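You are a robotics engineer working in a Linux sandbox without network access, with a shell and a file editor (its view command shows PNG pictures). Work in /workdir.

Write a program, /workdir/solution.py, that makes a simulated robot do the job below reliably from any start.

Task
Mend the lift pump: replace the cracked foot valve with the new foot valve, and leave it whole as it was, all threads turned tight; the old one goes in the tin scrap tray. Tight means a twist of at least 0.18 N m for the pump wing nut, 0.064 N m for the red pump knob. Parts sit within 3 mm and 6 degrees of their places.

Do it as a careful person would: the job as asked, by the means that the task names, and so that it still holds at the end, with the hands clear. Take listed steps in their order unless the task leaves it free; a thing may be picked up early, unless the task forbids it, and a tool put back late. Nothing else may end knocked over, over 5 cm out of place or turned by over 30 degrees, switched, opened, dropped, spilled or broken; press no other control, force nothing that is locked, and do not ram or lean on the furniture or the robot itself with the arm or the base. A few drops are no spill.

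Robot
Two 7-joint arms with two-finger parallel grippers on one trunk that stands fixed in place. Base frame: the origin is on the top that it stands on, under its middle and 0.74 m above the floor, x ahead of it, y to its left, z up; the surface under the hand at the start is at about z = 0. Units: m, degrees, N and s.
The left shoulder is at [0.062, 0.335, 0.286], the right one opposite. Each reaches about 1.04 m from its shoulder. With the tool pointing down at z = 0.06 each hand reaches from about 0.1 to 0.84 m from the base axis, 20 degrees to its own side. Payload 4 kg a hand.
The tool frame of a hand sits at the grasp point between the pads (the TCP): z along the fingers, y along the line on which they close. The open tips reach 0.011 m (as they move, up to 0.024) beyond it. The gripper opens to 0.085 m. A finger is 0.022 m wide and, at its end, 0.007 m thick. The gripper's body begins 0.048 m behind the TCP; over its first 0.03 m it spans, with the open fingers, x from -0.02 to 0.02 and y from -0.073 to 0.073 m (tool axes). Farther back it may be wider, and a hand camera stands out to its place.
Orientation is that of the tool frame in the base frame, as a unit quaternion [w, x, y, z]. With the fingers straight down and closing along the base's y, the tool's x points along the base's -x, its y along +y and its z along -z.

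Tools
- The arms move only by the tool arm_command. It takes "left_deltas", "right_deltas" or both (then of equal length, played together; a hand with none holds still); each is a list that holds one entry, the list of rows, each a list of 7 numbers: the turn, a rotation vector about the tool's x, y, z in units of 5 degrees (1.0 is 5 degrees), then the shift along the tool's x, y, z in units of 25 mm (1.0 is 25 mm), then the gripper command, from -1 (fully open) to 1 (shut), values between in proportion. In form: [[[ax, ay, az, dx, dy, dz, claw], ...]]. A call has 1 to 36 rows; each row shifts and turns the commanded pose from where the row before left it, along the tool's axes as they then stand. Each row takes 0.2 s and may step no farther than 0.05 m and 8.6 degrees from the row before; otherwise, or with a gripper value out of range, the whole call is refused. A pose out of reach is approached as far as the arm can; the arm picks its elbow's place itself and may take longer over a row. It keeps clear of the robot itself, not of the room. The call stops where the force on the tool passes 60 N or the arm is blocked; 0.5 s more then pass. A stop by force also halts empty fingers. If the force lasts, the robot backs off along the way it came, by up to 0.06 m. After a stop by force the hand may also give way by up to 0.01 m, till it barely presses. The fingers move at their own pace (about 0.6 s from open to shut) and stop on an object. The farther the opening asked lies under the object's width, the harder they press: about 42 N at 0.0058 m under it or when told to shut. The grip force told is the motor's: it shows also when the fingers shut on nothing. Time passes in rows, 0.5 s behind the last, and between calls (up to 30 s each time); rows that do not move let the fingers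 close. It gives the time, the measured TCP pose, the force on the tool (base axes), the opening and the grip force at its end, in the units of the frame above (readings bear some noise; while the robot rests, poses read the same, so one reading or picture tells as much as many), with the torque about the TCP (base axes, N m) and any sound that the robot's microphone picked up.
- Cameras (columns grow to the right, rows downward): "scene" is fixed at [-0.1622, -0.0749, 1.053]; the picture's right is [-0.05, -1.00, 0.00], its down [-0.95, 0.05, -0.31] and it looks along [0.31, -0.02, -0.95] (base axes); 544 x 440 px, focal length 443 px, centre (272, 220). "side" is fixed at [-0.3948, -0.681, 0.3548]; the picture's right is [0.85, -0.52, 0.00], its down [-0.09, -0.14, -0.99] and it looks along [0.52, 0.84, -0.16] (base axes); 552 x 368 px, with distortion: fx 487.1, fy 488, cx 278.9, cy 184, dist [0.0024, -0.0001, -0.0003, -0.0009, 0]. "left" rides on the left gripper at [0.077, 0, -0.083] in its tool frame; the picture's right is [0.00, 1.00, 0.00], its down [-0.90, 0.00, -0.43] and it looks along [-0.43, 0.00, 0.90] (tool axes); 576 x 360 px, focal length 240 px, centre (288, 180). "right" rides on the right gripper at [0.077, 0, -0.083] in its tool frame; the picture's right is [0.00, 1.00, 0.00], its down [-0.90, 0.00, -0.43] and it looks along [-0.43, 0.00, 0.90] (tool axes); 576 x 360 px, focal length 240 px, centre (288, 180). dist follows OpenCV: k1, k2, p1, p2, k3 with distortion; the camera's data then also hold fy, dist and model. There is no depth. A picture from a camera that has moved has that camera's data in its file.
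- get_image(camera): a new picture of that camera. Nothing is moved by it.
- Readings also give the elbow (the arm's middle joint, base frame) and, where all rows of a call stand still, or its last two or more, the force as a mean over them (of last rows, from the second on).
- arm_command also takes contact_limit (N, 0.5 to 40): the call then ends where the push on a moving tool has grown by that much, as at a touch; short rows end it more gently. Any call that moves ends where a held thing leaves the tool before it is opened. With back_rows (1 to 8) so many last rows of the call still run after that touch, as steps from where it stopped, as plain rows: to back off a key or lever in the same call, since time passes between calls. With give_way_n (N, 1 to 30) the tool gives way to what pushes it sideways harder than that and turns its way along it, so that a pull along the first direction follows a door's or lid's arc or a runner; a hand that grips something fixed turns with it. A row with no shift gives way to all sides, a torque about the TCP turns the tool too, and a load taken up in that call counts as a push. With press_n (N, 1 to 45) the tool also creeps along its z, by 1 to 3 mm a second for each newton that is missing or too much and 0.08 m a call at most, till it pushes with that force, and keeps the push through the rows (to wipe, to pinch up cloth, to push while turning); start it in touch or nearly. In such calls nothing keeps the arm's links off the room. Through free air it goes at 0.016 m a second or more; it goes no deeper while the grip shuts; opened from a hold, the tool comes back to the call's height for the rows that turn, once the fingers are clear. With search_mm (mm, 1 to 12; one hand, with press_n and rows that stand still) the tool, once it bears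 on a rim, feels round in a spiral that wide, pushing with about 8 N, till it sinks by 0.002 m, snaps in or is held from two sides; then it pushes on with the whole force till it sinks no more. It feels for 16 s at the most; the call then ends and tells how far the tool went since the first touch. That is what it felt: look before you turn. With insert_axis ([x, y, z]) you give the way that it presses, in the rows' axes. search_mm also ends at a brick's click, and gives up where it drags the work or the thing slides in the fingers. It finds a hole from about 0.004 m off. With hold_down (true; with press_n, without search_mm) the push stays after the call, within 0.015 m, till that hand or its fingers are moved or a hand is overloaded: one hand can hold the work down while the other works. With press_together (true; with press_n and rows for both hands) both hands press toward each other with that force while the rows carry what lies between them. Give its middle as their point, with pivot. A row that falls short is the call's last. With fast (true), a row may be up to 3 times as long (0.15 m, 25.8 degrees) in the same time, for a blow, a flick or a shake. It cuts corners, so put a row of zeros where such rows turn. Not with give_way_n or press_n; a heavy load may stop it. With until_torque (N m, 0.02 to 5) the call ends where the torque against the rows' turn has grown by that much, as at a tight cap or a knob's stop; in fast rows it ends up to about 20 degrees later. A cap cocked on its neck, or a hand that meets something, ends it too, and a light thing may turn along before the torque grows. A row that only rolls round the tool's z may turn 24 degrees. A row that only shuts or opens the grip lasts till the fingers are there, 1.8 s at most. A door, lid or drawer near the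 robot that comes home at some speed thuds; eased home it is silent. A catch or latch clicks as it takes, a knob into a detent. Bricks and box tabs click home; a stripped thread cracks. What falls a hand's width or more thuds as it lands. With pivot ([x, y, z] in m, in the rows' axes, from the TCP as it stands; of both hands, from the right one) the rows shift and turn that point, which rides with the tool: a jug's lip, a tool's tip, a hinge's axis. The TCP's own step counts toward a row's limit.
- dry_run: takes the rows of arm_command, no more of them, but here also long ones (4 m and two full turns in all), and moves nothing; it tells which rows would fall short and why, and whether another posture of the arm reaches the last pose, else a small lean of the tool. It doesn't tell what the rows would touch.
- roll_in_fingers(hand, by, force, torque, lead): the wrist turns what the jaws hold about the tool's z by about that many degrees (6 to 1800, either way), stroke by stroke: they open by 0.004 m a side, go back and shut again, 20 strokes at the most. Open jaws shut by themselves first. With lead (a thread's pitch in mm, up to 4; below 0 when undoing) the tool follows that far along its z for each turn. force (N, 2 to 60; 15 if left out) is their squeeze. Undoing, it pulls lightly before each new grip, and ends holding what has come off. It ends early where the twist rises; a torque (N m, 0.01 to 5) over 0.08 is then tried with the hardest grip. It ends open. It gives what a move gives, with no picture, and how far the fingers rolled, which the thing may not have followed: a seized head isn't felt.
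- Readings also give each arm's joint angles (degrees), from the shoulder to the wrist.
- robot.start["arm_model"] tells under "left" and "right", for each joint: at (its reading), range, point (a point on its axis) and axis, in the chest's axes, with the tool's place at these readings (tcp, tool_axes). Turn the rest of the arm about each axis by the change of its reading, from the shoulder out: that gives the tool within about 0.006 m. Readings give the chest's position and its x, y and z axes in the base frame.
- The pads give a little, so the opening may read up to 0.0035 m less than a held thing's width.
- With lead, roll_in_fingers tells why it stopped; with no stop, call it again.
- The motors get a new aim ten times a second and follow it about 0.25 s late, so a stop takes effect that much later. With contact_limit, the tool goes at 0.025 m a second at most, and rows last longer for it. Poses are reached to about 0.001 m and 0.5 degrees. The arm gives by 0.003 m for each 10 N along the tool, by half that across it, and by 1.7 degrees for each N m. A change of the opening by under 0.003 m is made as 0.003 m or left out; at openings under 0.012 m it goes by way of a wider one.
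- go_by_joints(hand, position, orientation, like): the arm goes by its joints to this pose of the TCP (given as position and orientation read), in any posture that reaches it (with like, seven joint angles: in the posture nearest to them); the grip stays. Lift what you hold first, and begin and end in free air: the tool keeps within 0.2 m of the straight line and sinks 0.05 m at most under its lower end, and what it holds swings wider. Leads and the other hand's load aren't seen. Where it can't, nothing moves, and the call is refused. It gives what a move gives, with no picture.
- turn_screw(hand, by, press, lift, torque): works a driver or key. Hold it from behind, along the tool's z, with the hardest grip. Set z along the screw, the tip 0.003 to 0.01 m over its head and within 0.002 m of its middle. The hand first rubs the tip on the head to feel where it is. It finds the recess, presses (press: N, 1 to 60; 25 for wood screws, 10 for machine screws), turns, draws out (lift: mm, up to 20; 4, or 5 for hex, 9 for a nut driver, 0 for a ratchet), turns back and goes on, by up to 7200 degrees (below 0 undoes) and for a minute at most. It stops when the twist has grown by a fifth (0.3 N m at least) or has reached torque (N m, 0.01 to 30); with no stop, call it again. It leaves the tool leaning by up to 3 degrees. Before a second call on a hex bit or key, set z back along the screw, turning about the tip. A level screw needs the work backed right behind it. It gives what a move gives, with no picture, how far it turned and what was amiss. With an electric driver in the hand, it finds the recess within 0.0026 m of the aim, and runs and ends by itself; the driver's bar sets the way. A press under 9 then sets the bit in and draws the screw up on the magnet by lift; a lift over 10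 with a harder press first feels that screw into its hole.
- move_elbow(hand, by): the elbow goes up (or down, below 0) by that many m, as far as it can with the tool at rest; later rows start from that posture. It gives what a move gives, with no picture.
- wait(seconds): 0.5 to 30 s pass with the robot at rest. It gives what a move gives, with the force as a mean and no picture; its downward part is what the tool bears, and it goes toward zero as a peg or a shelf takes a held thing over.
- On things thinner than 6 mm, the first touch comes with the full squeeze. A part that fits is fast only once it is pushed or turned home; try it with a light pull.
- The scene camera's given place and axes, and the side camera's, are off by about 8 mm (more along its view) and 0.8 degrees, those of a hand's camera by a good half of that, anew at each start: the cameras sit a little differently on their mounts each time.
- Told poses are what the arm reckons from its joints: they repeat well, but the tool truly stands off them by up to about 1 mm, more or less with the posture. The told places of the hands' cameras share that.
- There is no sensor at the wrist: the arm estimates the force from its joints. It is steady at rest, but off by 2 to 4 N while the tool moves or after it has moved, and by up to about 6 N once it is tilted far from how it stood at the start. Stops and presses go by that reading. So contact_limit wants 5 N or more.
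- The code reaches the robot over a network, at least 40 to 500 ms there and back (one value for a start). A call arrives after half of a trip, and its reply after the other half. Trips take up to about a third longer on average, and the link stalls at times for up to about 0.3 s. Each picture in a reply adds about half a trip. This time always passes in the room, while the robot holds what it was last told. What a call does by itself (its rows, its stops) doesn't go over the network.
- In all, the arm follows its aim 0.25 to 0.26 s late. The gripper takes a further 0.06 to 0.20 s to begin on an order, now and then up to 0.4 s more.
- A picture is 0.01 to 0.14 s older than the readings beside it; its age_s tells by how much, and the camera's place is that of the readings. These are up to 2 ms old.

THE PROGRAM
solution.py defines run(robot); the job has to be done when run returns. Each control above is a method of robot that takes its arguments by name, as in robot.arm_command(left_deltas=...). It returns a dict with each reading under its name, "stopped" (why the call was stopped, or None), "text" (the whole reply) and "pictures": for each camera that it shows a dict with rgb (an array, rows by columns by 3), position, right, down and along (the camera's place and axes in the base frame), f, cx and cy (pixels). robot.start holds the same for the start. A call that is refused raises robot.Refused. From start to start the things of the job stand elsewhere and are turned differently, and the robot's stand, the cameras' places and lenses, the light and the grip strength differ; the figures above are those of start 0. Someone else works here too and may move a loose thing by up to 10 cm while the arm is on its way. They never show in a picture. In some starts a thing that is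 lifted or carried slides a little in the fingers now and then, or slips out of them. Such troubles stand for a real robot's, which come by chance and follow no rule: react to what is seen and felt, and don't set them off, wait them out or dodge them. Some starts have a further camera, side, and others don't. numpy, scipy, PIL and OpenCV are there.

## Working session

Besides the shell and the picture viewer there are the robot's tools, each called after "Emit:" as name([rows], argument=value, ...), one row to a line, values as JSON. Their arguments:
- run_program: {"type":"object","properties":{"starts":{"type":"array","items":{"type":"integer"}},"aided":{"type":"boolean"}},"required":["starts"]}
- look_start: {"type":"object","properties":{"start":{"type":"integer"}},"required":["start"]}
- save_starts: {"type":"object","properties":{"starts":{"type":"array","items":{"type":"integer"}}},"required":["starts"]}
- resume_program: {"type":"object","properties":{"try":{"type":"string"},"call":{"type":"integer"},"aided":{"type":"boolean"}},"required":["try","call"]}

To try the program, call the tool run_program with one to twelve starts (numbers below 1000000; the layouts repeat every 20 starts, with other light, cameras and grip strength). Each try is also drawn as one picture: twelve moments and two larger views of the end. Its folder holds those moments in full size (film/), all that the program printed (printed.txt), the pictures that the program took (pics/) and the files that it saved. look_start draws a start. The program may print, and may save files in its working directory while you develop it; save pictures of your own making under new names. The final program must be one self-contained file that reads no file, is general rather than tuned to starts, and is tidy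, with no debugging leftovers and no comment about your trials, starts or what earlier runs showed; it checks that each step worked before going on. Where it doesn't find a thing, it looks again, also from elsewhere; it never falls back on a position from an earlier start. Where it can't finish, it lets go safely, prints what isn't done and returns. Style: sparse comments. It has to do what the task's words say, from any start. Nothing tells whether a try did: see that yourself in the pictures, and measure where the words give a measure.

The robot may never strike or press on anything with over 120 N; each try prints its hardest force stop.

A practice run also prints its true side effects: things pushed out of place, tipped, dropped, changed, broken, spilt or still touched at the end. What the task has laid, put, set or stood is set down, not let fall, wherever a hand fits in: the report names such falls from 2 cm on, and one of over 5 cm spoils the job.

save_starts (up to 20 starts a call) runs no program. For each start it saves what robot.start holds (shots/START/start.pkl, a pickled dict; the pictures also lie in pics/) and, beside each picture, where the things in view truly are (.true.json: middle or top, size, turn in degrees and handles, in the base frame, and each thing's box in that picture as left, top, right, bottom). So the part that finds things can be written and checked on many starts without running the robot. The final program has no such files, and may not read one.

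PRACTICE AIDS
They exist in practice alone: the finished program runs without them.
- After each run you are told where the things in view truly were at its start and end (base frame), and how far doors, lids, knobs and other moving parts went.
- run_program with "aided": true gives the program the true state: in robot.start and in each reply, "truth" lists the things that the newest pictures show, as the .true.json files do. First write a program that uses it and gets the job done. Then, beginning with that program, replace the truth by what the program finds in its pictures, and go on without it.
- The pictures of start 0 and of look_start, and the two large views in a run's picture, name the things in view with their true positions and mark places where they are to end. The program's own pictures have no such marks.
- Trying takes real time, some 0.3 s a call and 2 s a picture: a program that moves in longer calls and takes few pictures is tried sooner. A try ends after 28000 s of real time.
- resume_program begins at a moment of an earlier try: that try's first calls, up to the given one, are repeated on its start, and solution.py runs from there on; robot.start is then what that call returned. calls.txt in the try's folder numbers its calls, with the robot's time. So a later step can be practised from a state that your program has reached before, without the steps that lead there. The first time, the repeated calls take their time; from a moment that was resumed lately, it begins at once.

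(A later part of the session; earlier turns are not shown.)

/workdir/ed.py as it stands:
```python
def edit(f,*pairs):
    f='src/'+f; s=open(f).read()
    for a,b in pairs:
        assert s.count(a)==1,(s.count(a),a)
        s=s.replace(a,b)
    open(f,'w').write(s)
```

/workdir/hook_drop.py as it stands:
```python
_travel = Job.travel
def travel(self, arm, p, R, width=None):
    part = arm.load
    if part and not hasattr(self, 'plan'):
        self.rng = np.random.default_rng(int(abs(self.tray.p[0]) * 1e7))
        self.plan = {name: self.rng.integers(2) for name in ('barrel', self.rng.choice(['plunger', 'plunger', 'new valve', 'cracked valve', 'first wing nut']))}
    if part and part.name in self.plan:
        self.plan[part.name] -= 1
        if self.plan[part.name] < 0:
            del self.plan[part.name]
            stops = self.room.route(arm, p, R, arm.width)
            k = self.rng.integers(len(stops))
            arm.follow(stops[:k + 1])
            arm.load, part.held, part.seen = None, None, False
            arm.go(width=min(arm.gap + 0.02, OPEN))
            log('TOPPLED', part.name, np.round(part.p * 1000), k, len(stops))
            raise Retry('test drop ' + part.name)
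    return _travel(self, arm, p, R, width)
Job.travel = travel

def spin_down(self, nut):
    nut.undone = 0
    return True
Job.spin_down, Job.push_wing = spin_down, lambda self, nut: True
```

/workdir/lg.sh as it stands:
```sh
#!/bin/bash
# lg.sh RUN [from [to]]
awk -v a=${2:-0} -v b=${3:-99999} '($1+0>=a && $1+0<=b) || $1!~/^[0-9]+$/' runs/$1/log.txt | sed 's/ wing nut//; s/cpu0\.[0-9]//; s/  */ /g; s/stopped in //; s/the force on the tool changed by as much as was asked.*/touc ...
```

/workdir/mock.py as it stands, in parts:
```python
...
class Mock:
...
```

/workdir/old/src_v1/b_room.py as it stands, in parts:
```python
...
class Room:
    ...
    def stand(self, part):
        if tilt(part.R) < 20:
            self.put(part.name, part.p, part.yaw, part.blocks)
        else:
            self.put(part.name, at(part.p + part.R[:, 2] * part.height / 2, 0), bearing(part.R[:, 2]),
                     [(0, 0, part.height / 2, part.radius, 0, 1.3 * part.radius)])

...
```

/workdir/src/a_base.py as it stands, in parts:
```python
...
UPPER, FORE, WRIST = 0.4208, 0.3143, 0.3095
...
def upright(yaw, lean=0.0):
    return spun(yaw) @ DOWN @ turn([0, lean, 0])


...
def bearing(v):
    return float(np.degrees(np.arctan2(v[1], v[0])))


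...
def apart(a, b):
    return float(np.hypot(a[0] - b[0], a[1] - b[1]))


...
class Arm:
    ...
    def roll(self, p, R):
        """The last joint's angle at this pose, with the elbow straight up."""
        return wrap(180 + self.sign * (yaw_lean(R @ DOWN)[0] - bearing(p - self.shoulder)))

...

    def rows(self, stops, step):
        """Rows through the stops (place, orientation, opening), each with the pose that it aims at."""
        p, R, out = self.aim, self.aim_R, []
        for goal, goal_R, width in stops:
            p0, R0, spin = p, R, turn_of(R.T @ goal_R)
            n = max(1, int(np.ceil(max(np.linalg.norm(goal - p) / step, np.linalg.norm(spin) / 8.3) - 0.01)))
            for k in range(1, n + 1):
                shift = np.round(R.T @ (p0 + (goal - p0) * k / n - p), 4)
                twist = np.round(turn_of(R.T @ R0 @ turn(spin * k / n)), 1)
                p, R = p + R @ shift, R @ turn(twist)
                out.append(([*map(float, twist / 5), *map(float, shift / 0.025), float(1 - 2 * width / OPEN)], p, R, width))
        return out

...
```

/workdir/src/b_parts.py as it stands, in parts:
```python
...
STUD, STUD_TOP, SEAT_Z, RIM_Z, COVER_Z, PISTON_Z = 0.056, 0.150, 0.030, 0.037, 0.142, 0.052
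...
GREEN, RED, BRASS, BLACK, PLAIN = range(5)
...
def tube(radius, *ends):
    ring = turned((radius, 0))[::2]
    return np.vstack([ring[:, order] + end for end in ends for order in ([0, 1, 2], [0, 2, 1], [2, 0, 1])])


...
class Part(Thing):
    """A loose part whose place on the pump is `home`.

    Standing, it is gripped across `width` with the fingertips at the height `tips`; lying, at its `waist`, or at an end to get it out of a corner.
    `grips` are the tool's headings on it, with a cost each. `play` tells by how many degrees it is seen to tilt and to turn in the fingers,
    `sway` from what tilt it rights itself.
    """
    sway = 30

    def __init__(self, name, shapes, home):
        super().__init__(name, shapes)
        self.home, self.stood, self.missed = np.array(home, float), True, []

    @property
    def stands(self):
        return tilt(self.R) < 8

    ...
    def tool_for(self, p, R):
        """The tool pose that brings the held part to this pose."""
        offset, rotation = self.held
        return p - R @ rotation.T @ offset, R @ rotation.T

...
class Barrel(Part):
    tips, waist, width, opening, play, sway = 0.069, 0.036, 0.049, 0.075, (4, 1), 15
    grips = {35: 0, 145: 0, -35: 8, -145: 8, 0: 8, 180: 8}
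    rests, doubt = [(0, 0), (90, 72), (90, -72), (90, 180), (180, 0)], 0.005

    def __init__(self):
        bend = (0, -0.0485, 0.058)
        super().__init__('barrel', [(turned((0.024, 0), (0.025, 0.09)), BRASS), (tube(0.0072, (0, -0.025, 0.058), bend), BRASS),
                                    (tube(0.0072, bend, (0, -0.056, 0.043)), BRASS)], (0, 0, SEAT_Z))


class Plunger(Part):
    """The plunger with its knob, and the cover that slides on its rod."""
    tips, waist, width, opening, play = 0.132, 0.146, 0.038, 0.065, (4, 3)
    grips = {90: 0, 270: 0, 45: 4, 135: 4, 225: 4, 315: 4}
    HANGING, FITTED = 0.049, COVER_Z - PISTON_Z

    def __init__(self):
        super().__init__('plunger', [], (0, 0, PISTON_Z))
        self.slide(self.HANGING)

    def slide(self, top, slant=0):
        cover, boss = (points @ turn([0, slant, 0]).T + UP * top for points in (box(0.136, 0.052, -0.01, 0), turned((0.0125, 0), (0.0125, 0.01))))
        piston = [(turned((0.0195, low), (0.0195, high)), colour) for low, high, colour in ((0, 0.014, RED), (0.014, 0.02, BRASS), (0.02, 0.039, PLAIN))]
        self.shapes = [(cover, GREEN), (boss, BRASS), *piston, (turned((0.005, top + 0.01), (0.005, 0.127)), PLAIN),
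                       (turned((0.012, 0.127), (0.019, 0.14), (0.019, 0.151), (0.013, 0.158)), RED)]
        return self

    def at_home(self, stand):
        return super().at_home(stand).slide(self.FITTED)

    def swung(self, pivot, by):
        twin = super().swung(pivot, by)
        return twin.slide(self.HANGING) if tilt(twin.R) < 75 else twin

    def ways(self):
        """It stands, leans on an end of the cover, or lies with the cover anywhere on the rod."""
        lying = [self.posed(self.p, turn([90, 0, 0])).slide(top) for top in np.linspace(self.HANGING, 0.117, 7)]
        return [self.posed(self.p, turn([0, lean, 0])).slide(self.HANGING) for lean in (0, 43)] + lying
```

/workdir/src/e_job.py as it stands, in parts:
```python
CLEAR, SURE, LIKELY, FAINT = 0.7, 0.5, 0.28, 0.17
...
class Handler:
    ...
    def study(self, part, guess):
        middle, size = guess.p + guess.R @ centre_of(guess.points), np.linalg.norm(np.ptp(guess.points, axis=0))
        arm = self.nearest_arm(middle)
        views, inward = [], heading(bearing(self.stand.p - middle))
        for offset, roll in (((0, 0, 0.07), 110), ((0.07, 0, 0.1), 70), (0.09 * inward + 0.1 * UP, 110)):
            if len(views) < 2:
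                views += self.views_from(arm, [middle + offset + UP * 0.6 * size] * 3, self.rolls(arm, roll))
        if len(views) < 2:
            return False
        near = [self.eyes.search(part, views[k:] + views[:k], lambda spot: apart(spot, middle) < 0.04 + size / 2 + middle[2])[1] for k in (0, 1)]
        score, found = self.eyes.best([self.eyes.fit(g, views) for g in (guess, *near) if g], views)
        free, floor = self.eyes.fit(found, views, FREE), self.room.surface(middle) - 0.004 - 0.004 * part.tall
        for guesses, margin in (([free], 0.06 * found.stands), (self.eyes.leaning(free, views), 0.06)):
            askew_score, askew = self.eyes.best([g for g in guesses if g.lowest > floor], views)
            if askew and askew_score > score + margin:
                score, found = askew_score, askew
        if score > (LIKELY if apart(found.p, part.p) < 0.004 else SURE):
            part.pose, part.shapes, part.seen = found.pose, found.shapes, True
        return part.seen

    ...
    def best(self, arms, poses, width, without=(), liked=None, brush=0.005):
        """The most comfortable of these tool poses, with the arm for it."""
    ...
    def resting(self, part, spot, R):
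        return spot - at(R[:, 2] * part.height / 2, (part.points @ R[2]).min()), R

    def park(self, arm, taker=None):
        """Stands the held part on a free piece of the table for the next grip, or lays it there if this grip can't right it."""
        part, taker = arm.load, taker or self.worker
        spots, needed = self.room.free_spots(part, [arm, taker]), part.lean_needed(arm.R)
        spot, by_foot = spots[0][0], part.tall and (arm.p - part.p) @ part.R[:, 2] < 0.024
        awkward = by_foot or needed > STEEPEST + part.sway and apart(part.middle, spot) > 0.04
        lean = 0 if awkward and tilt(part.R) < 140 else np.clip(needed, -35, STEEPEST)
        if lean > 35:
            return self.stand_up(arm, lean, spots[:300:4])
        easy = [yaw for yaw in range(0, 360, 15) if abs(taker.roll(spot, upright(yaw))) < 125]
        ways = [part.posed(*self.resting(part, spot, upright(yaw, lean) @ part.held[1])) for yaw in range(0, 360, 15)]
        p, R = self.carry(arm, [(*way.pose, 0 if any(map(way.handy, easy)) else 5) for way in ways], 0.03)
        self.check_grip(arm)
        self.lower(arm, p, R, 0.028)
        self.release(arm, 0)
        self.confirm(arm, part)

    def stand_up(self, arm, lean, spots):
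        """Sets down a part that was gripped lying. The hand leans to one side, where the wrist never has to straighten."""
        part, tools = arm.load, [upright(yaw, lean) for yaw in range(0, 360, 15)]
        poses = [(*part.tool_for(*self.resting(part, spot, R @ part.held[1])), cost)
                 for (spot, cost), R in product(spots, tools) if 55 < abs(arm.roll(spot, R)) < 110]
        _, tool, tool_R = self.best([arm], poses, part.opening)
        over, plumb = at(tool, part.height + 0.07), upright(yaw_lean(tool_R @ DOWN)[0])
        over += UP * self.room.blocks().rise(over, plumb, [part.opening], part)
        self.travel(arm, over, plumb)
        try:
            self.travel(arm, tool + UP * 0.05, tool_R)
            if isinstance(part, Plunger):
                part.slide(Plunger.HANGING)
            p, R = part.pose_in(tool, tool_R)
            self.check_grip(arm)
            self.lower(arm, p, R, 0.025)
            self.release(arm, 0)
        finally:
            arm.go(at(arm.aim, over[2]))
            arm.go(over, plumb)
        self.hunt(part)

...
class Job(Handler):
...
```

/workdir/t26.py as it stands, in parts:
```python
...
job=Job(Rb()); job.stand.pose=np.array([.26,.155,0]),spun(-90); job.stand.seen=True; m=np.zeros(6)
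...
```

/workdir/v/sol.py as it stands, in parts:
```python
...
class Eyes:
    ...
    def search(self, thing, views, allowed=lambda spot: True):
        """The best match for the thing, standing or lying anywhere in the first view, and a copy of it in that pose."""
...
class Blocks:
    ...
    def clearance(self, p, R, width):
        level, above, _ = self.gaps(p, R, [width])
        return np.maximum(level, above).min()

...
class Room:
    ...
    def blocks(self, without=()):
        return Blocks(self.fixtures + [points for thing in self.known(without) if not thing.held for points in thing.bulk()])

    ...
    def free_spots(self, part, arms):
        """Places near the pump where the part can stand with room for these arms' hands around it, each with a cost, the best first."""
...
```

```bash
cd /workdir && export OMP_NUM_THREADS=1 OPENBLAS_NUM_THREADS=1 && python3 - <<'E'
from ed import edit
edit('a_base.py',("""    def rows(self, stops, step):""",'''    def leans_aside(self, p, R):
        """Whether the hand gets into this steep lean with its wrist bent all the way, and with the elbow off a wall beside the robot."""
        return 55 < abs(self.roll(p, R)) < 110 and self.sign * bearing(p - WRIST * R[:, 2] - self.shoulder) > 20

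    def rows(self, stops, step):'''))
edit('e_job.py',("""        \"\"\"Sets down a part that was gripped lying. The hand leans to one side, where the wrist never has to straighten.\"\"\"""",
"""        \"\"\"Sets down a part that was gripped lying, with the hand leaning to one side until it is almost level.\"\"\""""),
("""        poses = [(*part.tool_for(*self.resting(part, spot, R @ part.held[1])), cost)
                 for (spot, cost), R in product(spots, tools) if 55 < abs(arm.roll(spot, R)) < 110]
""","""        poses = [(*part.tool_for(*self.resting(part, spot, R @ part.held[1])), cost) for (spot, cost), R in product(spots, tools) if arm.leans_aside(spot, R)]
"""),
("        if score > (LIKELY if apart(found.p, part.p) < 0.004 else SURE):","        if score > (LIKELY if apart(found.p, part.p) < 0.004 else part.sure):"))
edit('b_parts.py',("""    `sway` from what tilt it rights itself.
    \"\"\"
    sway = 30
""","""    `sway` from what tilt it rights itself, `sure` what match tells it from all else.
    \"\"\"
    sway, sure = 30, 0.5
"""),
("    tips, waist, width, opening, play = 0.132, 0.146, 0.038, 0.065, (4, 3)","    tips, waist, width, opening, play, sure = 0.132, 0.146, 0.038, 0.065, (4, 3), 0.35"),
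("    tips, waist, width, opening, play, sway = 0.069, 0.036, 0.049, 0.075, (4, 1), 15","    tips, waist, width, play, sway = 0.069, 0.036, 0.049, (4, 1), 15"),
("""(tube(0.0072, bend, (0, -0.056, 0.043)), BRASS)], (0, 0, SEAT_Z))
""","""(tube(0.0072, bend, (0, -0.056, 0.043)), BRASS)], (0, 0, SEAT_Z))

    @property
    def opening(self):
        return 0.075 if self.stands else 0.065
"""))
E
cat > t51.py <<'E'
"""stand-up feasibility: for each layout, part, arm and lean"""
import mock, numpy as np, types
S=mock.S
for n in range(20):
    m=mock.Mock(n); job=S.Job(m); out=[]
    for a,b in((job.stand,m.stand),(job.tray,m.tray),(job.leaflet,m.leaf)): a.pose,a.seen=b.pose,True
    job.worker=min(job.arms,key=lambda arm:abs(S.apart(job.stand.p,arm.shoulder)-.45)-.03*arm.sign)
    job.new.p,job.new.seen=m.O[5].p,True
    for part in(*job.nuts,job.plunger,job.barrel):
        part.p=job.room.free_spots(part,[job.worker])[0][0]; part.R=job.stand.R; part.seen=True
    for part in(job.barrel,job.plunger,job.nuts[0]):
        keep=part.pose
        for arm in sorted(job.arms,key=lambda a:a is not job.worker):
            R=S.upright(0,65); part.held=(R.T@(-S.UP*part.waist+S.TIP*R[:,2]*.6),R.T); arm.load=part
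            spots=job.room.free_spots(part,[arm,job.worker])[:300:4]
            tools=[S.upright(y,65) for y in range(0,360,15)]
            poses=[(*part.tool_for(*job.resting(part,spot,R@part.held[1])),c) for spot,c in spots for R in tools if arm.leans_aside(spot,R)]
            try:
                _,p,R=job.best([arm],poses,part.opening); c=next(c for q,Q,c in poses if q is p)
                out.append('%s%s f%.0f c%.0f'%(part.name[0],arm.side[0],1000*job.room.blocks().clearance(p,R,part.opening),c-spots[0][1]))
            except S.Failed: out.append(part.name[0]+arm.side[0]+' NONE')
            part.held=arm.load=None
    print(n,' | '.join(out))
E
python3 t51.py
```

```text
0 bl f19 c4 | br f13 c0 | pl f56 c0 | pr f38 c0 | fl f11 c1 | fr f3 c1
1 br f14 c0 | bl f16 c0 | pr f20 c0 | pl f30 c0 | fr f14 c9 | fl f15 c4
2 br f20 c3 | bl f22 c0 | pr f44 c0 | pl f32 c0 | fr f2 c2 | fl f5 c5
3 bl f22 c0 | br f39 c0 | pl f59 c0 | pr f41 c0 | fl f12 c2 | fr f9 c6
4 br f14 c1 | bl f21 c0 | pr f34 c1 | pl f33 c0 | fr f36 c4 | fl f37 c2
5 br f12 c0 | bl f7 c0 | pr f26 c1 | pl f26 c0 | fr f30 c11 | fl f3 c12
6 br f22 c0 | bl f13 c0 | pr f26 c0 | pl f62 c0 | fr f5 c3 | fl f7 c6
7 bl f19 c0 | br f14 c3 | pl f56 c0 | pr f41 c0 | fl f8 c0 | fr f21 c4
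8 br f23 c2 | bl f31 c1 | pr f68 c0 | pl f52 c0 | fr f38 c3 | fl f11 c10
9 br f15 c0 | bl f22 c0 | pr f40 c1 | pl f36 c0 | fr f5 c3 | fl f5 c0
10 br f50 c5 | bl f26 c0 | pr f38 c1 | pl f62 c0 | fr f53 c2 | fl f3 c14
11 br f12 c4 | bl f9 c0 | pr f41 c0 | pl f37 c0 | fr f24 c6 | fl f5 c4
12 br f20 c0 | bl f17 c0 | pr f42 c0 | pl f36 c0 | fr f2 c4 | fl f5 c1
13 br f3 c3 | bl f7 c8 | pr f17 c0 | pl f62 c0 | fr f28 c7 | fl f4 c8
14 br f39 c3 | bl f17 c0 | pr f49 c0 | pl f37 c0 | fr f34 c10 | fl f5 c1
15 br f7 c0 | bl f16 c6 | pr f38 c0 | pl f47 c0 | fr f21 c7 | fl f26 c6
16 br f33 c2 | bl f6 c10 | pr f41 c1 | pl f59 c0 | fr f35 c4 | fl f7 c9
17 br f20 c0 | bl f31 c8 | pr f27 c0 | pl f56 c0 | fr f10 c2 | fl f5 c2
18 br f13 c2 | bl f18 c0 | pr f56 c0 | pl f25 c0 | fr f34 c8 | fl f7 c4
19 br f26 c0 | bl f17 c0 | pr f41 c0 | pl f55 c0 | fr f33 c4 | fl f5 c1
```

```bash
cd /workdir && export OMP_NUM_THREADS=1 OPENBLAS_NUM_THREADS=1 && sed -i 's/spots\[:300:4\]/spots[:720:6]/' src/e_job.py && sed -i 's/\[:300:4\]/[:720:6]/' t51.py && python3 t51.py | awk '{print}' | grep -o "f[0-9]* c\|NONE" | tr -d 'fc ' | sort -n | head -12 | tr '\n' ' '; python3 build.py dev hook_drop.py
```

```text
2 2 2 3 3 3 3 4 4 4 4 5 
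```

Emit:
run_program(starts=[0,7,8,9,14,15,16,17], aided=true)

```text
start 0: the program ran to its end; ended at 443 s after 305 calls; force stops 0; side effects: none; picture: runs/049_start0/film.png
truly, at the start (base frame, m): new foot valve middle [0.031, -0.11, 0.011], turned -149.0 degrees; pump barrel middle [0.19, -0.045, 0.075], turned -90.0 degrees; pump plunger middle [0.21, -0.045, 0.119], turned -90.0 degrees; white rod guide middle [0.21, -0.045, 0.123], turned -90.0 degrees; pump cover middle [0.21, -0.045, 0.142], turned -90.0 degrees; pump wing nut middle [0.21, 0.011, 0.153], turned -90.0 degrees; pump wing nut middle [0.21, -0.101, 0.153], turned -90.0 degrees; red pump knob middle [0.21, -0.045, 0.195], turned -90.0 degrees; tin scrap tray top [0.3, 0.136, 0.004], turned -111.0 degrees; leaflet middle [0.575, 0.014, 0.133], turned -99.0 degrees; tin scrap tray middle [0.3, 0.136, 0.012], turned -111.0 degrees
truly, at the end (base frame, m): new foot valve middle [0.209, -0.045, 0.041], turned -97.0 degrees; pump barrel middle [0.19, -0.043, 0.075], turned -92.0 degrees; pump plunger middle [0.21, -0.045, 0.119], turned -88.0 degrees; white rod guide middle [0.21, -0.044, 0.123], turned -88.0 degrees; pump cover middle [0.21, -0.045, 0.142], turned -90.0 degrees; pump wing nut middle [0.21, 0.011, 0.159], turned -135.0 degrees; pump wing nut middle [0.21, -0.101, 0.159], turned -113.0 degrees; red pump knob middle [0.21, -0.045, 0.195], turned -88.0 degrees; cracked foot valve middle [0.302, 0.143, 0.015], turned -45.0 degrees; tin scrap tray top [0.3, 0.136, 0.004], turned -111.0 degrees; tin scrap tray middle [0.3, 0.136, 0.012], turned -111.0 degrees
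Trying again: test drop barrel
Trying again: test drop plunger
The pump is mended.

start 7: the program ran to its end; ended at 427 s after 269 calls; force stops 0; side effects: none; picture: runs/049_start7/film.png
truly, at the start (base frame, m): new foot valve middle [0.543, 0.237, 0.011], turned -44.0 degrees; pump barrel middle [0.455, 0.11, 0.075], turned -180.0 degrees; pump plunger middle [0.455, 0.09, 0.119], turned 180.0 degrees; pump cover middle [0.455, 0.09, 0.142], turned -180.0 degrees; pump wing nut middle [0.511, 0.09, 0.153], turned -180.0 degrees; pump wing nut middle [0.399, 0.09, 0.153], turned -180.0 degrees; red pump knob middle [0.455, 0.09, 0.195], turned 180.0 degrees; tin scrap tray top [0.634, 0.019, 0.004], turned 171.0 degrees; leaflet middle [0.47, -0.231, 0.133], turned 178.0 degrees; tin scrap tray middle [0.634, 0.019, 0.012], turned 171.0 degrees
truly, at the end (base frame, m): new foot valve middle [0.455, 0.089, 0.041], turned -35.0 degrees; pump barrel middle [0.455, 0.109, 0.075], turned 180.0 degrees; pump plunger middle [0.456, 0.09, 0.119], turned 2.0 degrees; pump cover middle [0.456, 0.09, 0.142], turned 0.0 degrees; pump wing nut middle [0.511, 0.09, 0.159], turned 159.0 degrees; pump wing nut middle [0.399, 0.09, 0.159], turned 160.0 degrees; red pump knob middle [0.456, 0.09, 0.195], turned 2.0 degrees; cracked foot valve middle [0.636, 0.013, 0.015], turned 165.0 degrees; tin scrap tray top [0.634, 0.019, 0.004], turned 171.0 degrees
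Trying again: test drop barrel
Trying again: test drop plunger
The pump is mended.

start 8: the program ran to its end; ended at 727 s after 423 calls; force stops 0; side effects: none; picture: runs/049_start8/film.png
truly, at the start (base frame, m): new foot valve middle [0.23, -0.228, 0.011], turned -1.0 degrees; pump barrel middle [0.24, 0.155, 0.075], turned -90.0 degrees; pump plunger middle [0.26, 0.155, 0.119], turned -90.0 degrees; white rod guide middle [0.26, 0.155, 0.123], turned -90.0 degrees; pump cover middle [0.26, 0.155, 0.142], turned -90.0 degrees; pump wing nut middle [0.26, 0.211, 0.153], turned -90.0 degrees; pump wing nut middle [0.26, 0.099, 0.153], turned -90.0 degrees; red pump knob middle [0.26, 0.155, 0.195], turned -90.0 degrees; tin scrap tray top [0.271, 0.398, 0.004], turned -69.0 degrees; leaflet middle [0.561, 0.188, 0.133], turned -84.0 degrees; tin scrap tray middle [0.271, 0.398, 0.012], turned -69.0 degrees
truly, at the end (base frame, m): new foot valve middle [0.26, 0.155, 0.041], turned 14.0 degrees; pump barrel middle [0.24, 0.155, 0.075], turned -93.0 degrees; pump plunger middle [0.259, 0.155, 0.119], turned -90.0 degrees; white rod guide middle [0.26, 0.154, 0.123], turned -90.0 degrees; pump cover middle [0.26, 0.154, 0.142], turned -90.0 degrees; pump wing nut middle [0.26, 0.211, 0.159], turned -135.0 degrees; pump wing nut middle [0.26, 0.099, 0.159], turned -132.0 degrees; red pump knob middle [0.259, 0.155, 0.195], turned -90.0 degrees; cracked foot valve middle [0.282, 0.397, 0.016], turned -149.0 degrees; tin scrap tray top [0.271, 0.398, 0.004], turned -69.0 degrees
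Trying again: test drop barrel
Trying again: test drop cracked valve
Trying again: the fingers missed the cracked valve
Trying again: the cracked valve is stuck
Trying again: the new valve slipped out
The pump is mended.

start 9: the program ran to its end; ended at 642 s after 415 calls; force stops 0; side effects: none; picture: runs/049_start9/film.png
truly, at the start (base frame, m): new foot valve middle [0.199, -0.187, 0.011], turned 149.0 degrees; pump barrel middle [0.19, 0.005, 0.075], turned -90.0 degrees; pump plunger middle [0.21, 0.005, 0.119], turned -90.0 degrees; white rod guide middle [0.21, 0.005, 0.123], turned -90.0 degrees; pump cover middle [0.21, 0.005, 0.142], turned -90.0 degrees; pump wing nut middle [0.21, 0.061, 0.153], turned -90.0 degrees; pump wing nut middle [0.21, -0.051, 0.153], turned -90.0 degrees; red pump knob middle [0.21, 0.005, 0.195], turned -90.0 degrees; tin scrap tray top [0.209, 0.237, 0.004], turned -102.0 degrees; leaflet middle [0.542, -0.1, 0.133], turned -102.0 degrees; tin scrap tray middle [0.209, 0.237, 0.012], turned -102.0 degrees
truly, at the end (base frame, m): new foot valve middle [0.211, 0.005, 0.041], turned -126.0 degrees; pump barrel middle [0.191, 0.005, 0.075], turned -91.0 degrees; pump plunger middle [0.21, 0.005, 0.119], turned -90.0 degrees; white rod guide middle [0.21, 0.005, 0.123], turned -89.0 degrees; pump cover middle [0.21, 0.005, 0.142], turned -90.0 degrees; pump wing nut middle [0.21, 0.061, 0.159], turned -130.0 degrees; pump wing nut middle [0.21, -0.051, 0.159], turned -128.0 degrees; red pump knob middle [0.21, 0.005, 0.195], turned -90.0 degrees; cracked foot valve middle [0.209, 0.239, 0.015], turned -135.0 degrees; tin scrap tray top [0.209, 0.237, 0.004], turned -102.0 degrees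; leaflet middle [0.548, -0.097, 0.133], turned -104.0 degrees
Trying again: test drop barrel
Trying again: test drop first wing nut
The pump is mended.

start 14: the program ran to its end; ended at 643 s after 402 calls; force stops 0; side effects: none; picture: runs/049_start14/film.png
truly, at the start (base frame, m): new foot valve middle [0.2, -0.189, 0.011], turned -23.0 degrees; pump barrel middle [0.14, 0.005, 0.075], turned -90.0 degrees; pump plunger middle [0.16, 0.005, 0.119], turned -90.0 degrees; white rod guide middle [0.16, 0.005, 0.123], turned -90.0 degrees; pump cover middle [0.16, 0.005, 0.142], turned -90.0 degrees; pump wing nut middle [0.16, 0.061, 0.153], turned -90.0 degrees; pump wing nut middle [0.16, -0.051, 0.153], turned -90.0 degrees; red pump knob middle [0.16, 0.005, 0.195], turned -90.0 degrees; tin scrap tray top [0.17, 0.187, 0.004], turned 14.0 degrees; leaflet middle [0.563, -0.067, 0.133], turned -87.0 degrees; tin scrap tray middle [0.17, 0.187, 0.012], turned 14.0 degrees
truly, at the end (base frame, m): new foot valve middle [0.16, 0.004, 0.041], turned -15.0 degrees; pump barrel middle [0.141, 0.004, 0.075], turned -91.0 degrees; pump plunger middle [0.161, 0.005, 0.119], turned -85.0 degrees; white rod guide middle [0.161, 0.005, 0.123], turned -88.0 degrees; pump cover middle [0.16, 0.005, 0.142], turned -90.0 degrees; pump wing nut middle [0.16, 0.061, 0.159], turned -109.0 degrees; pump wing nut middle [0.16, -0.051, 0.159], turned -128.0 degrees; red pump knob middle [0.161, 0.005, 0.195], turned -85.0 degrees; cracked foot valve middle [0.173, 0.189, 0.015], turned -105.0 degrees; tin scrap tray top [0.17, 0.187, 0.004], turned 14.0 degrees; leaflet middle [0.563, -0.067, 0.133], turned -87.0 degrees
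Trying again: test drop plunger
Trying again: test drop barrel
Trying again: the barrel slipped out
The pump is mended.

start 15: the program ran to its end; ended at 898 s after 528 calls; force stops 0; side effects: none; picture: runs/049_start15/film.png
truly, at the start (base frame, m): new foot valve middle [0.095, -0.236, 0.011], turned -130.0 degrees; pump barrel middle [0.24, 0.105, 0.075], turned -90.0 degrees; pump plunger middle [0.26, 0.105, 0.119], turned -90.0 degrees; white rod guide middle [0.26, 0.105, 0.123], turned -90.0 degrees; pump cover middle [0.26, 0.105, 0.142], turned -90.0 degrees; pump wing nut middle [0.26, 0.161, 0.153], turned -90.0 degrees; pump wing nut middle [0.26, 0.049, 0.153], turned -90.0 degrees; red pump knob middle [0.26, 0.105, 0.195], turned -90.0 degrees; tin scrap tray top [0.295, 0.34, 0.004], turned -121.0 degrees; leaflet middle [0.554, 0.13, 0.133], turned -96.0 degrees
truly, at the end (base frame, m): new foot valve middle [0.261, 0.104, 0.041], turned -113.0 degrees; pump barrel middle [0.241, 0.104, 0.075], turned -91.0 degrees; pump plunger middle [0.26, 0.104, 0.119], turned -92.0 degrees; white rod guide middle [0.26, 0.104, 0.123], turned -90.0 degrees; pump cover middle [0.26, 0.105, 0.142], turned -90.0 degrees; pump wing nut middle [0.26, 0.161, 0.159], turned 29.0 degrees; pump wing nut middle [0.26, 0.049, 0.159], turned -126.0 degrees; red pump knob middle [0.26, 0.105, 0.195], turned -92.0 degrees; cracked foot valve middle [0.305, 0.338, 0.015], turned -90.0 degrees; tin scrap tray top [0.295, 0.34, 0.004], turned -121.0 degrees
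Trying again: test drop new valve
Trying again: test drop barrel
Trying again: the barrel is not in its place
Trying again: the barrel is not in its place
Trying again: the barrel does not go home
Trying again: the barrel is not in its place
Trying again: the barrel is not in its place
Trying again: the barrel slipped out
The pump is mended.

start 16: the program ran to its end; ended at 521 s after 300 calls; force stops 0; side effects: none; picture: runs/049_start16/film.png
truly, at the start (base frame, m): new foot valve middle [0.156, -0.254, 0.011], turned 106.0 degrees; pump barrel middle [0.24, 0.105, 0.075], turned -90.0 degrees; pump plunger middle [0.26, 0.105, 0.119], turned -90.0 degrees; white rod guide middle [0.26, 0.105, 0.123], turned -90.0 degrees; pump cover middle [0.26, 0.105, 0.142], turned -90.0 degrees; pump wing nut middle [0.26, 0.161, 0.153], turned -90.0 degrees; pump wing nut middle [0.26, 0.049, 0.153], turned -90.0 degrees; red pump knob middle [0.26, 0.105, 0.195], turned -90.0 degrees; tin scrap tray top [0.325, 0.286, 0.004], turned -80.0 degrees; leaflet middle [0.574, 0.063, 0.133], turned -97.0 degrees; tin scrap tray middle [0.325, 0.286, 0.012], turned -80.0 degrees
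truly, at the end (base frame, m): new foot valve middle [0.261, 0.105, 0.041], turned 142.0 degrees; pump barrel middle [0.241, 0.105, 0.075], turned -92.0 degrees; pump plunger middle [0.26, 0.105, 0.119], turned -98.0 degrees; white rod guide middle [0.26, 0.104, 0.123], turned -91.0 degrees; pump cover middle [0.26, 0.105, 0.142], turned -90.0 degrees; pump wing nut middle [0.26, 0.161, 0.159], turned -131.0 degrees; pump wing nut middle [0.26, 0.049, 0.159], turned -119.0 degrees; red pump knob middle [0.26, 0.105, 0.195], turned -98.0 degrees; cracked foot valve middle [0.33, 0.291, 0.015], turned -105.0 degrees; tin scrap tray top [0.325, 0.286, 0.004], turned -80.0 degrees
Trying again: test drop barrel
The pump is mended.

start 17: the program ran to its end; ended at 607 s after 369 calls; force stops 0; side effects: none; picture: runs/049_start17/film.png
truly, at the start (base frame, m): new foot valve middle [0.344, -0.344, 0.011], turned 49.0 degrees; pump barrel middle [0.19, 0.105, 0.075], turned -90.0 degrees; pump plunger middle [0.21, 0.105, 0.119], turned -90.0 degrees; white rod guide middle [0.21, 0.105, 0.123], turned -90.0 degrees; pump cover middle [0.21, 0.105, 0.142], turned -90.0 degrees; pump wing nut middle [0.21, 0.161, 0.153], turned -90.0 degrees; pump wing nut middle [0.21, 0.049, 0.153], turned -90.0 degrees; red pump knob middle [0.21, 0.105, 0.195], turned -90.0 degrees; tin scrap tray top [0.227, 0.334, 0.004], turned -73.0 degrees; leaflet middle [0.586, 0.13, 0.133], turned -97.0 degrees; tin scrap tray middle [0.227, 0.334, 0.012], turned -73.0 degrees
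truly, at the end (base frame, m): new foot valve middle [0.21, 0.104, 0.041], turned 113.0 degrees; pump barrel middle [0.191, 0.104, 0.075], turned -91.0 degrees; pump plunger middle [0.21, 0.105, 0.119], turned -90.0 degrees; white rod guide middle [0.21, 0.105, 0.123], turned -90.0 degrees; pump cover middle [0.21, 0.105, 0.142], turned -90.0 degrees; pump wing nut middle [0.21, 0.161, 0.159], turned -127.0 degrees; pump wing nut middle [0.21, 0.049, 0.159], turned -116.0 degrees; red pump knob middle [0.21, 0.105, 0.195], turned -90.0 degrees; cracked foot valve middle [0.229, 0.34, 0.015], turned 115.0 degrees; tin scrap tray top [0.227, 0.334, 0.004], turned -73.0 degrees
Trying again: test drop cracked valve
Trying again: test drop barrel
The pump is mended.
```

```bash
cd /workdir && cp old/final_046.py solution.py; cp -r src old/src_049; n=$(grep "TOPPLED barrel" runs/049_start15/log.txt | cut -d' ' -f1); W=135 ./lg.sh 049_start15 $((n-25)) $((n+215)) | grep -v "hunt\|pull\|match\|recover\|take_off\|fetch\|cracked\|tray\|stop: row 1 .*touch\|release" | sed 's/ barrel//; s/| . g/g/; s/F\[.*//' | head -90
```

```text
144 251s examine 1.0 new valve [382.5 16.5 0. ] y-50 t0 ERR [ 0.5 -0.5 0. ] dy53.8 (true y-104 t0) g45.2 
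147 256s grip new valve [382.5 16.5 0. ] y-50 t0 ERR [ 0.5 -0.5 0. ] dy53.8 (true y-104 t0) g17.9 
152 261s check_grip new valve [260.4 104. 55.4] y-60 t0 ERR [-0.6 -0. -0.6] dy53.4 (true y-113 t0) g17.9 
154 264s lower -0.0008 new valve [260.5 104. 29.2] y-60 t0 ERR [ -0.5 -0. -26.8] dy53.4 (true y-113 t0) g17.9 
154 264s insert 1.0 new valve [260.5 104. 29.2] y-60 t0 ERR [ -0.5 -0. -26.8] dy53.4 (true y-113 t0) g17.9 
157 266s examine 1.0 new valve [259.7 103.1 30. ] y-60 t0 ERR [-1.3 -0.9 -0. ] dy53.4 (true y-113 t0) g44.9 
157 266s == step 7 seat
160 270s examine 1.0 [ 485.8 -197.2 0. ] y-111 t0 ERR [ 0.6 -1.3 0. ] dy0.3 (true y-111 t0) g75.7 
163 276s grip [ 485.8 -197.2 0. ] y-111 t0 ERR [ 0.6 -1.3 0. ] dy0.3 (true y-111 t0) g49.9 
167 282s sound: heard: thud
167 282s TOPPLED [365. 24. 119.] 8 15
173 288s MOVED? pump [0.467, -0.189, 0.045] -111.0 0 [0.325, 0.021, 0.032] -71.0 67
182 300s study 1.0 [373.2 22.8 21.8] y-46 t67 ERR [ 0.1 -0.5 -0.8] dy25.2 (true y-71 t67) g83.5 
185 307s examine 1.0 [373.8 22.3 21.8] y-46 t67 ERR [ 0.7 -0.8 -0.8] dy25.0 (true y-71 t67) g65.5 
188 314s grip [373.8 22.3 21.8] y-46 t67 ERR [ 0.7 -0.8 -0.8] dy25.0 (true y-71 t67) g48.8 
191 316s check_grip [374.4 22.1 128.6] y-49 t70 ERR [ 1.7 0.7 -1.6] dy25.4 (true y-74 t69) g48.8 
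194 321s check_grip [ 497.2 -209.1 39.6] y-79 t23 ERR [ 0.1 2.3 -2.5] dy-5.3 (true y-74 t21) g48.8 
196 324s lower -0.0009 [ 498. -209.7 8.6] y-75 t23 ERR [ 1.4 0.6 -32.8] dy-1.0 (true y-74 t21) g48.8 
210 341s study 1.0 [ 495.6 -214.8 -0. ] y-96 t0 ERR [ 0.2 -0.6 -0. ] dy0.5 (true y-97 t0) g85.0 
213 346s examine 1.0 [ 495.7 -214.6 -0. ] y-96 t0 ERR [ 0.3 -0.6 -0. ] dy1.2 (true y-97 t0) g75.3 
216 352s grip [ 495.7 -214.6 -0. ] y-96 t0 ERR [ 0.3 -0.6 -0. ] dy1.2 (true y-97 t0) g49.9 
221 358s check_grip [259.3 103.7 73.4] y-89 t0 ERR [-0.2 -0.6 -0.6] dy1.8 (true y-91 t0) g49.9 
223 362s lower 0.0063 [260.6 102.7 36.3] y-90 t0 ERR [ 1.2 -1.4 -37.7] dy1.3 (true y-91 t0) g49.9 
225 381s insert 1.0 [263.5 103.1 29.1] y-90 t1 ERR [ 4.6 -0.6 -44.6] dy0.8 (true y-91 t0) g49.5 
228 384s examine 1.0 [260.9 104.9 30. ] y-83 t0 ERR [-0.5 -0.4 0. ] dy1.7 (true y-85 t0) g75.3 
243 403s study 1.0 [260.9 104.6 34.5] y-84 t0 ERR [-0.5 -0.4 4.5] dy0.8 (true y-85 t0) g85.0 
246 412s examine 1.0 [259.1 106.2 34.5] y-84 t0 ERR [-2.3 1. 4.5] dy1.3 (true y-85 t0) g75.3 
249 419s grip [259.1 106.2 34.5] y-84 t0 ERR [-2.3 1. 4.5] dy1.3 (true y-85 t0) g49.9 
254 422s check_grip [262.5 101.4 71.6] y-88 t4 ERR [-1. 1.1 1.6] dy3.4 (true y-91 t0) g49.9 
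256 426s lower 0.0034 [259.5 104.9 33.4] y-90 t0 ERR [ -2.1 2.8 -35.7] dy1.4 (true y-91 t0) g49.9 
258 444s insert 1.0 [261.7 106.2 30.3] y-90 t1 ERR [ 1.2 4.5 -38.3] dy0.5 (true y-91 t0) g48.8 
261 447s examine 1.0 [261.1 103.8 30. ] y-81 t0 ERR [-0.2 -1.2 0. ] dy0.8 (true y-82 t0) g75.7 
276 466s study 1.0 [261.3 103.5 34.5] y-82 t0 ERR [-0. -1.2 4.5] dy0.2 (true y-82 t0) g85.0 
279 476s examine 1.0 [259.5 105.4 34.5] y-81 t0 ERR [-1.8 0.5 4.5] dy0.8 (true y-82 t0) g75.3 
282 482s grip [259.5 105.4 34.5] y-81 t0 ERR [-1.8 0.5 4.5] dy0.8 (true y-82 t0) g49.9 
287 486s check_grip [262.4 101.6 72.7] y-88 t4 ERR [-0.8 1.2 1.9] dy3.2 (true y-91 t0) g49.9 
289 489s lower 0.0039 [260.3 104.4 33.9] y-90 t0 ERR [ -1.2 2.4 -36.1] dy1.3 (true y-91 t0) g49.9 
291 507s insert 0.0 [263.4 104.5 31.6] y-87 t1 ERR [ 2.4 1.8 -38.2] dy3.6 (true y-91 t0) g48.8 
295 513s check_grip [ 486. -194.5 29.8] y-159 t2 ERR [0.1 0.6 0.1] dy0.9 (true y-160 t4) g48.8 
297 516s lower 0.0013 [ 485. -196.1 1.3] y-168 t0 ERR [ 3. 1.1 -28.7] dy-8.1 (true y-160 t4) g48.8 
311 534s study 1.0 [ 484.5 -197.6 -0. ] y-169 t0 ERR [-0.1 -0.5 -0. ] dy0.6 (true y-170 t0) g85.0 
314 542s examine 1.0 [ 483.8 -198.2 -0. ] y-170 t0 ERR [-0.5 -1. -0. ] dy-0.0 (true y-170 t0) g75.3 
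317 548s grip [ 483.8 -198.2 -0. ] y-170 t0 ERR [-0.5 -1. -0. ] dy-0.0 (true y-170 t0) g49.9 
322 554s check_grip [259.2 105.5 73.2] y-87 t1 ERR [ 1. -0. -0.7] dy1.9 (true y-89 t0) g49.9 
324 557s lower 0.0055 [260.7 103.3 35.5] y-90 t0 ERR [ 2.3 -0.7 -38.4] dy-0.5 (true y-89 t0) g49.9 
326 576s insert 1.0 [263.7 102.1 27.6] y-90 t1 ERR [ 5.8 -2.2 -46.2] dy-0.9 (true y-89 t0) g48.8 
329 579s examine 1.0 [261. 104.4 30. ] y-80 t0 ERR [-0.2 -0.8 0. ] dy1.5 (true y-82 t0) g75.7 
344 598s study 1.0 [261.3 103.8 34.5] y-81 t0 ERR [ 0. -1. 4.5] dy0.5 (true y-82 t0) g85.0 
347 608s examine 1.0 [259.2 105.7 34.5] y-81 t0 ERR [-2. 0.6 4.5] dy1.0 (true y-82 t0) g75.3 
350 614s grip [259.2 105.7 34.5] y-81 t0 ERR [-2. 0.6 4.5] dy1.0 (true y-82 t0) g49.9 
355 617s check_grip [262.4 101.7 72.5] y-87 t4 ERR [-0.9 1.3 1.6] dy3.5 (true y-91 t0) g49.9 
357 620s lower 0.004 [260.2 104.4 34.1] y-90 t0 ERR [ -1.3 2.3 -35.9] dy1.0 (true y-91 t0) g49.9 
359 639s insert 1.0 [263.3 104.6 30.7] y-88 t0 ERR [ 2.2 1.8 -39.2] dy3.3 (true y-91 t0) g48.8 
362 642s examine 1.0 [261.1 103.8 30. ] y-79 t0 ERR [ 0. -1. 0.] dy1.3 (true y-80 t0) g75.7 
377 661s study 1.0 [261.5 103.6 34.5] y-80 t0 ERR [ 0.3 -1. 4.5] dy0.4 (true y-80 t0) g85.0 
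380 670s examine 1.0 [259.4 105.3 34.5] y-79 t0 ERR [-1.8 0.6 4.5] dy0.9 (true y-80 t0) g75.3 
```

```bash
cd /workdir && python3 - <<'E'
import glob,re
for f in sorted(glob.glob('runs/0[2-4]*/log.txt')):
    L=[l for l in open(f) if 'match' not in l]
    for k,l in enumerate(L):
        if re.search(r's insert -> .* barrel',l):
            j=max(i for i in range(k) if 's lower ->' in L[i]); v=float(L[j].split()[4])
            if v>.0015:
                nxt=next((x for x in L[k:k+6] if 'examine' in x),'')
                print(f[5:-8],'%.1f'%(v*1000),'dt',int(l.split()[1][:-1])-int(L[j].split()[1][:-1]),'ok',l.split()[4],'z',re.search(r'\[.*?([\d.]+) *\]',l).group(1),re.findall(r'true y-?\d+ t\d+',nxt),[x.split('stop:')[1][20:110].strip() for x in L[j:k] if 'stop:' in x])
            else: print('%.1f'%(v*1000),end=' ')
E
```

```text
026_start0 5.8 dt 18 ok 1.0 z 28.7 ['true y-90 t0'] []
-0.2 -0.7 -0.8 -1.3 030_start6 6.2 dt 4 ok 1.0 z 29.2 ['true y-91 t0'] ['ight hand): it sank and bears again, or is held from two sides; the commanded pose is now']
-0.3 -0.6 031_start13 6.7 dt 17 ok 1.0 z 28.7 ['true y-86 t0'] []
031_start13 6.4 dt 18 ok 1.0 z 29.2 ['true y-87 t0'] []
-0.1 -0.2 031_start18 6.7 dt 4 ok 1.0 z 29.5 ['true y-90 t0'] ['ight hand): it sank and bears again, or is held from two sides; the commanded pose is now']
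-0.5 031_start25 6.2 dt 3 ok 1.0 z 29.7 ['true y-91 t0'] ['ight hand): it sank and bears again, or is held from two sides; the commanded pose is now']
031_start27 6.4 dt 3 ok 1.0 z 29.4 ['true y178 t0'] ['eft hand): it sank and bears again, or is held from two sides; the commanded pose is now t']
-0.5 -0.2 -0.3 -1.2 -0.5 032_start17 6.3 dt 1 ok 1.0 z 31.4 ['true y-91 t0'] []
-0.7 -0.6 -0.1 -0.4 032_start3 6.9 dt 6 ok 1.0 z 29.9 ['true y179 t0'] ['eft hand): it sank and bears again, or is held from two sides; the commanded pose is now t']
032_start9 6.3 dt 6 ok 1.0 z 29.1 ['true y-91 t0'] ['ight hand): it sank and bears again, or is held from two sides; the commanded pose is now']
-0.9 -0.7 034_start12 6.4 dt 4 ok 1.0 z 29.3 ['true y-92 t0'] ['ight hand): it sank and bears again, or is held from two sides; the commanded pose is now']
034_start16 6.2 dt 2 ok 1.0 z 29.8 ['true y-91 t0'] []
-0.7 034_start3 7.4 dt 7 ok 1.0 z 30. ['true y-179 t0'] ['eft hand): it sank and bears again, or is held from two sides; the commanded pose is now t']
034_start5 6.7 dt 5 ok 1.0 z 29.3 ['true y-90 t0'] ['ight hand): it sank and bears again, or is held from two sides; the commanded pose is now']
-1.0 -0.4 037_start203 6.2 dt 5 ok 1.0 z 28.8 ['true y178 t0'] ['eft hand): it sank and bears again, or is held from two sides; the commanded pose is now t']
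037_start205 6.3 dt 5 ok 1.0 z 28.4 ['true y-92 t0'] ['ight hand): it sank and bears again, or is held from two sides; the commanded pose is now']
037_start209 6.1 dt 4 ok 1.0 z 28.8 ['true y-92 t0'] ['ight hand): it sank and bears again, or is held from two sides; the commanded pose is now']
-0.7 039_start203 6.0 dt 6 ok 1.0 z 29. ['true y179 t0'] ['eft hand): it sank and bears again, or is held from two sides; the commanded pose is now t']
039_start207 7.4 dt 19 ok 1.0 z 30.5 ['true y-173 t0'] []
-0.5 -0.7 -0.2 0.3 -0.4 -0.1 -0.7 048_start6 6.8 dt 6 ok 1.0 z 29.4 ['true y-90 t0'] ['ight hand): it sank and bears again, or is held from two sides; the commanded pose is now']
048_start7 6.3 dt 4 ok 1.0 z 29. ['true y180 t0'] ['eft hand): it sank and bears again, or is held from two sides; the commanded pose is now t']
048_start8 6.7 dt 5 ok 1.0 z 29. ['true y-92 t0'] ['ight hand): it sank and bears again, or is held from two sides; the commanded pose is now']
048_start9 6.3 dt 5 ok 1.0 z 29.3 ['true y-92 t0'] ['ight hand): it sank and bears again, or is held from two sides; the commanded pose is now']
049_start0 6.8 dt 5 ok 1.0 z 29.3 ['true y-92 t0'] ['eft hand): it sank and bears again, or is held from two sides; the commanded pose is now t']
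-1.3 049_start15 6.3 dt 19 ok 1.0 z 29.1 ['true y-85 t0'] []
049_start15 3.4 dt 18 ok 1.0 z 30.3 ['true y-82 t0'] []
049_start15 3.9 dt 18 ok 0.0 z 31.6 [] []
049_start15 5.5 dt 19 ok 1.0 z 27.6 ['true y-82 t0'] []
049_start15 4.0 dt 19 ok 1.0 z 30.7 ['true y-80 t0'] []
049_start15 6.5 dt 5 ok 1.0 z 29.7 ['true y-92 t0'] ['ight hand): it sank and bears again, or is held from two sides; the commanded pose is now']
049_start16 6.3 dt 6 ok 1.0 z 28.8 ['true y-92 t0'] ['ight hand): it sank and bears again, or is held from two sides; the commanded pose is now']
-0.2 049_start7 6.6 dt 6 ok 1.0 z 29.9 ['true y180 t0'] ['eft hand): it sank and bears again, or is held from two sides; the commanded pose is now t']
-0.7 -0.9 
```

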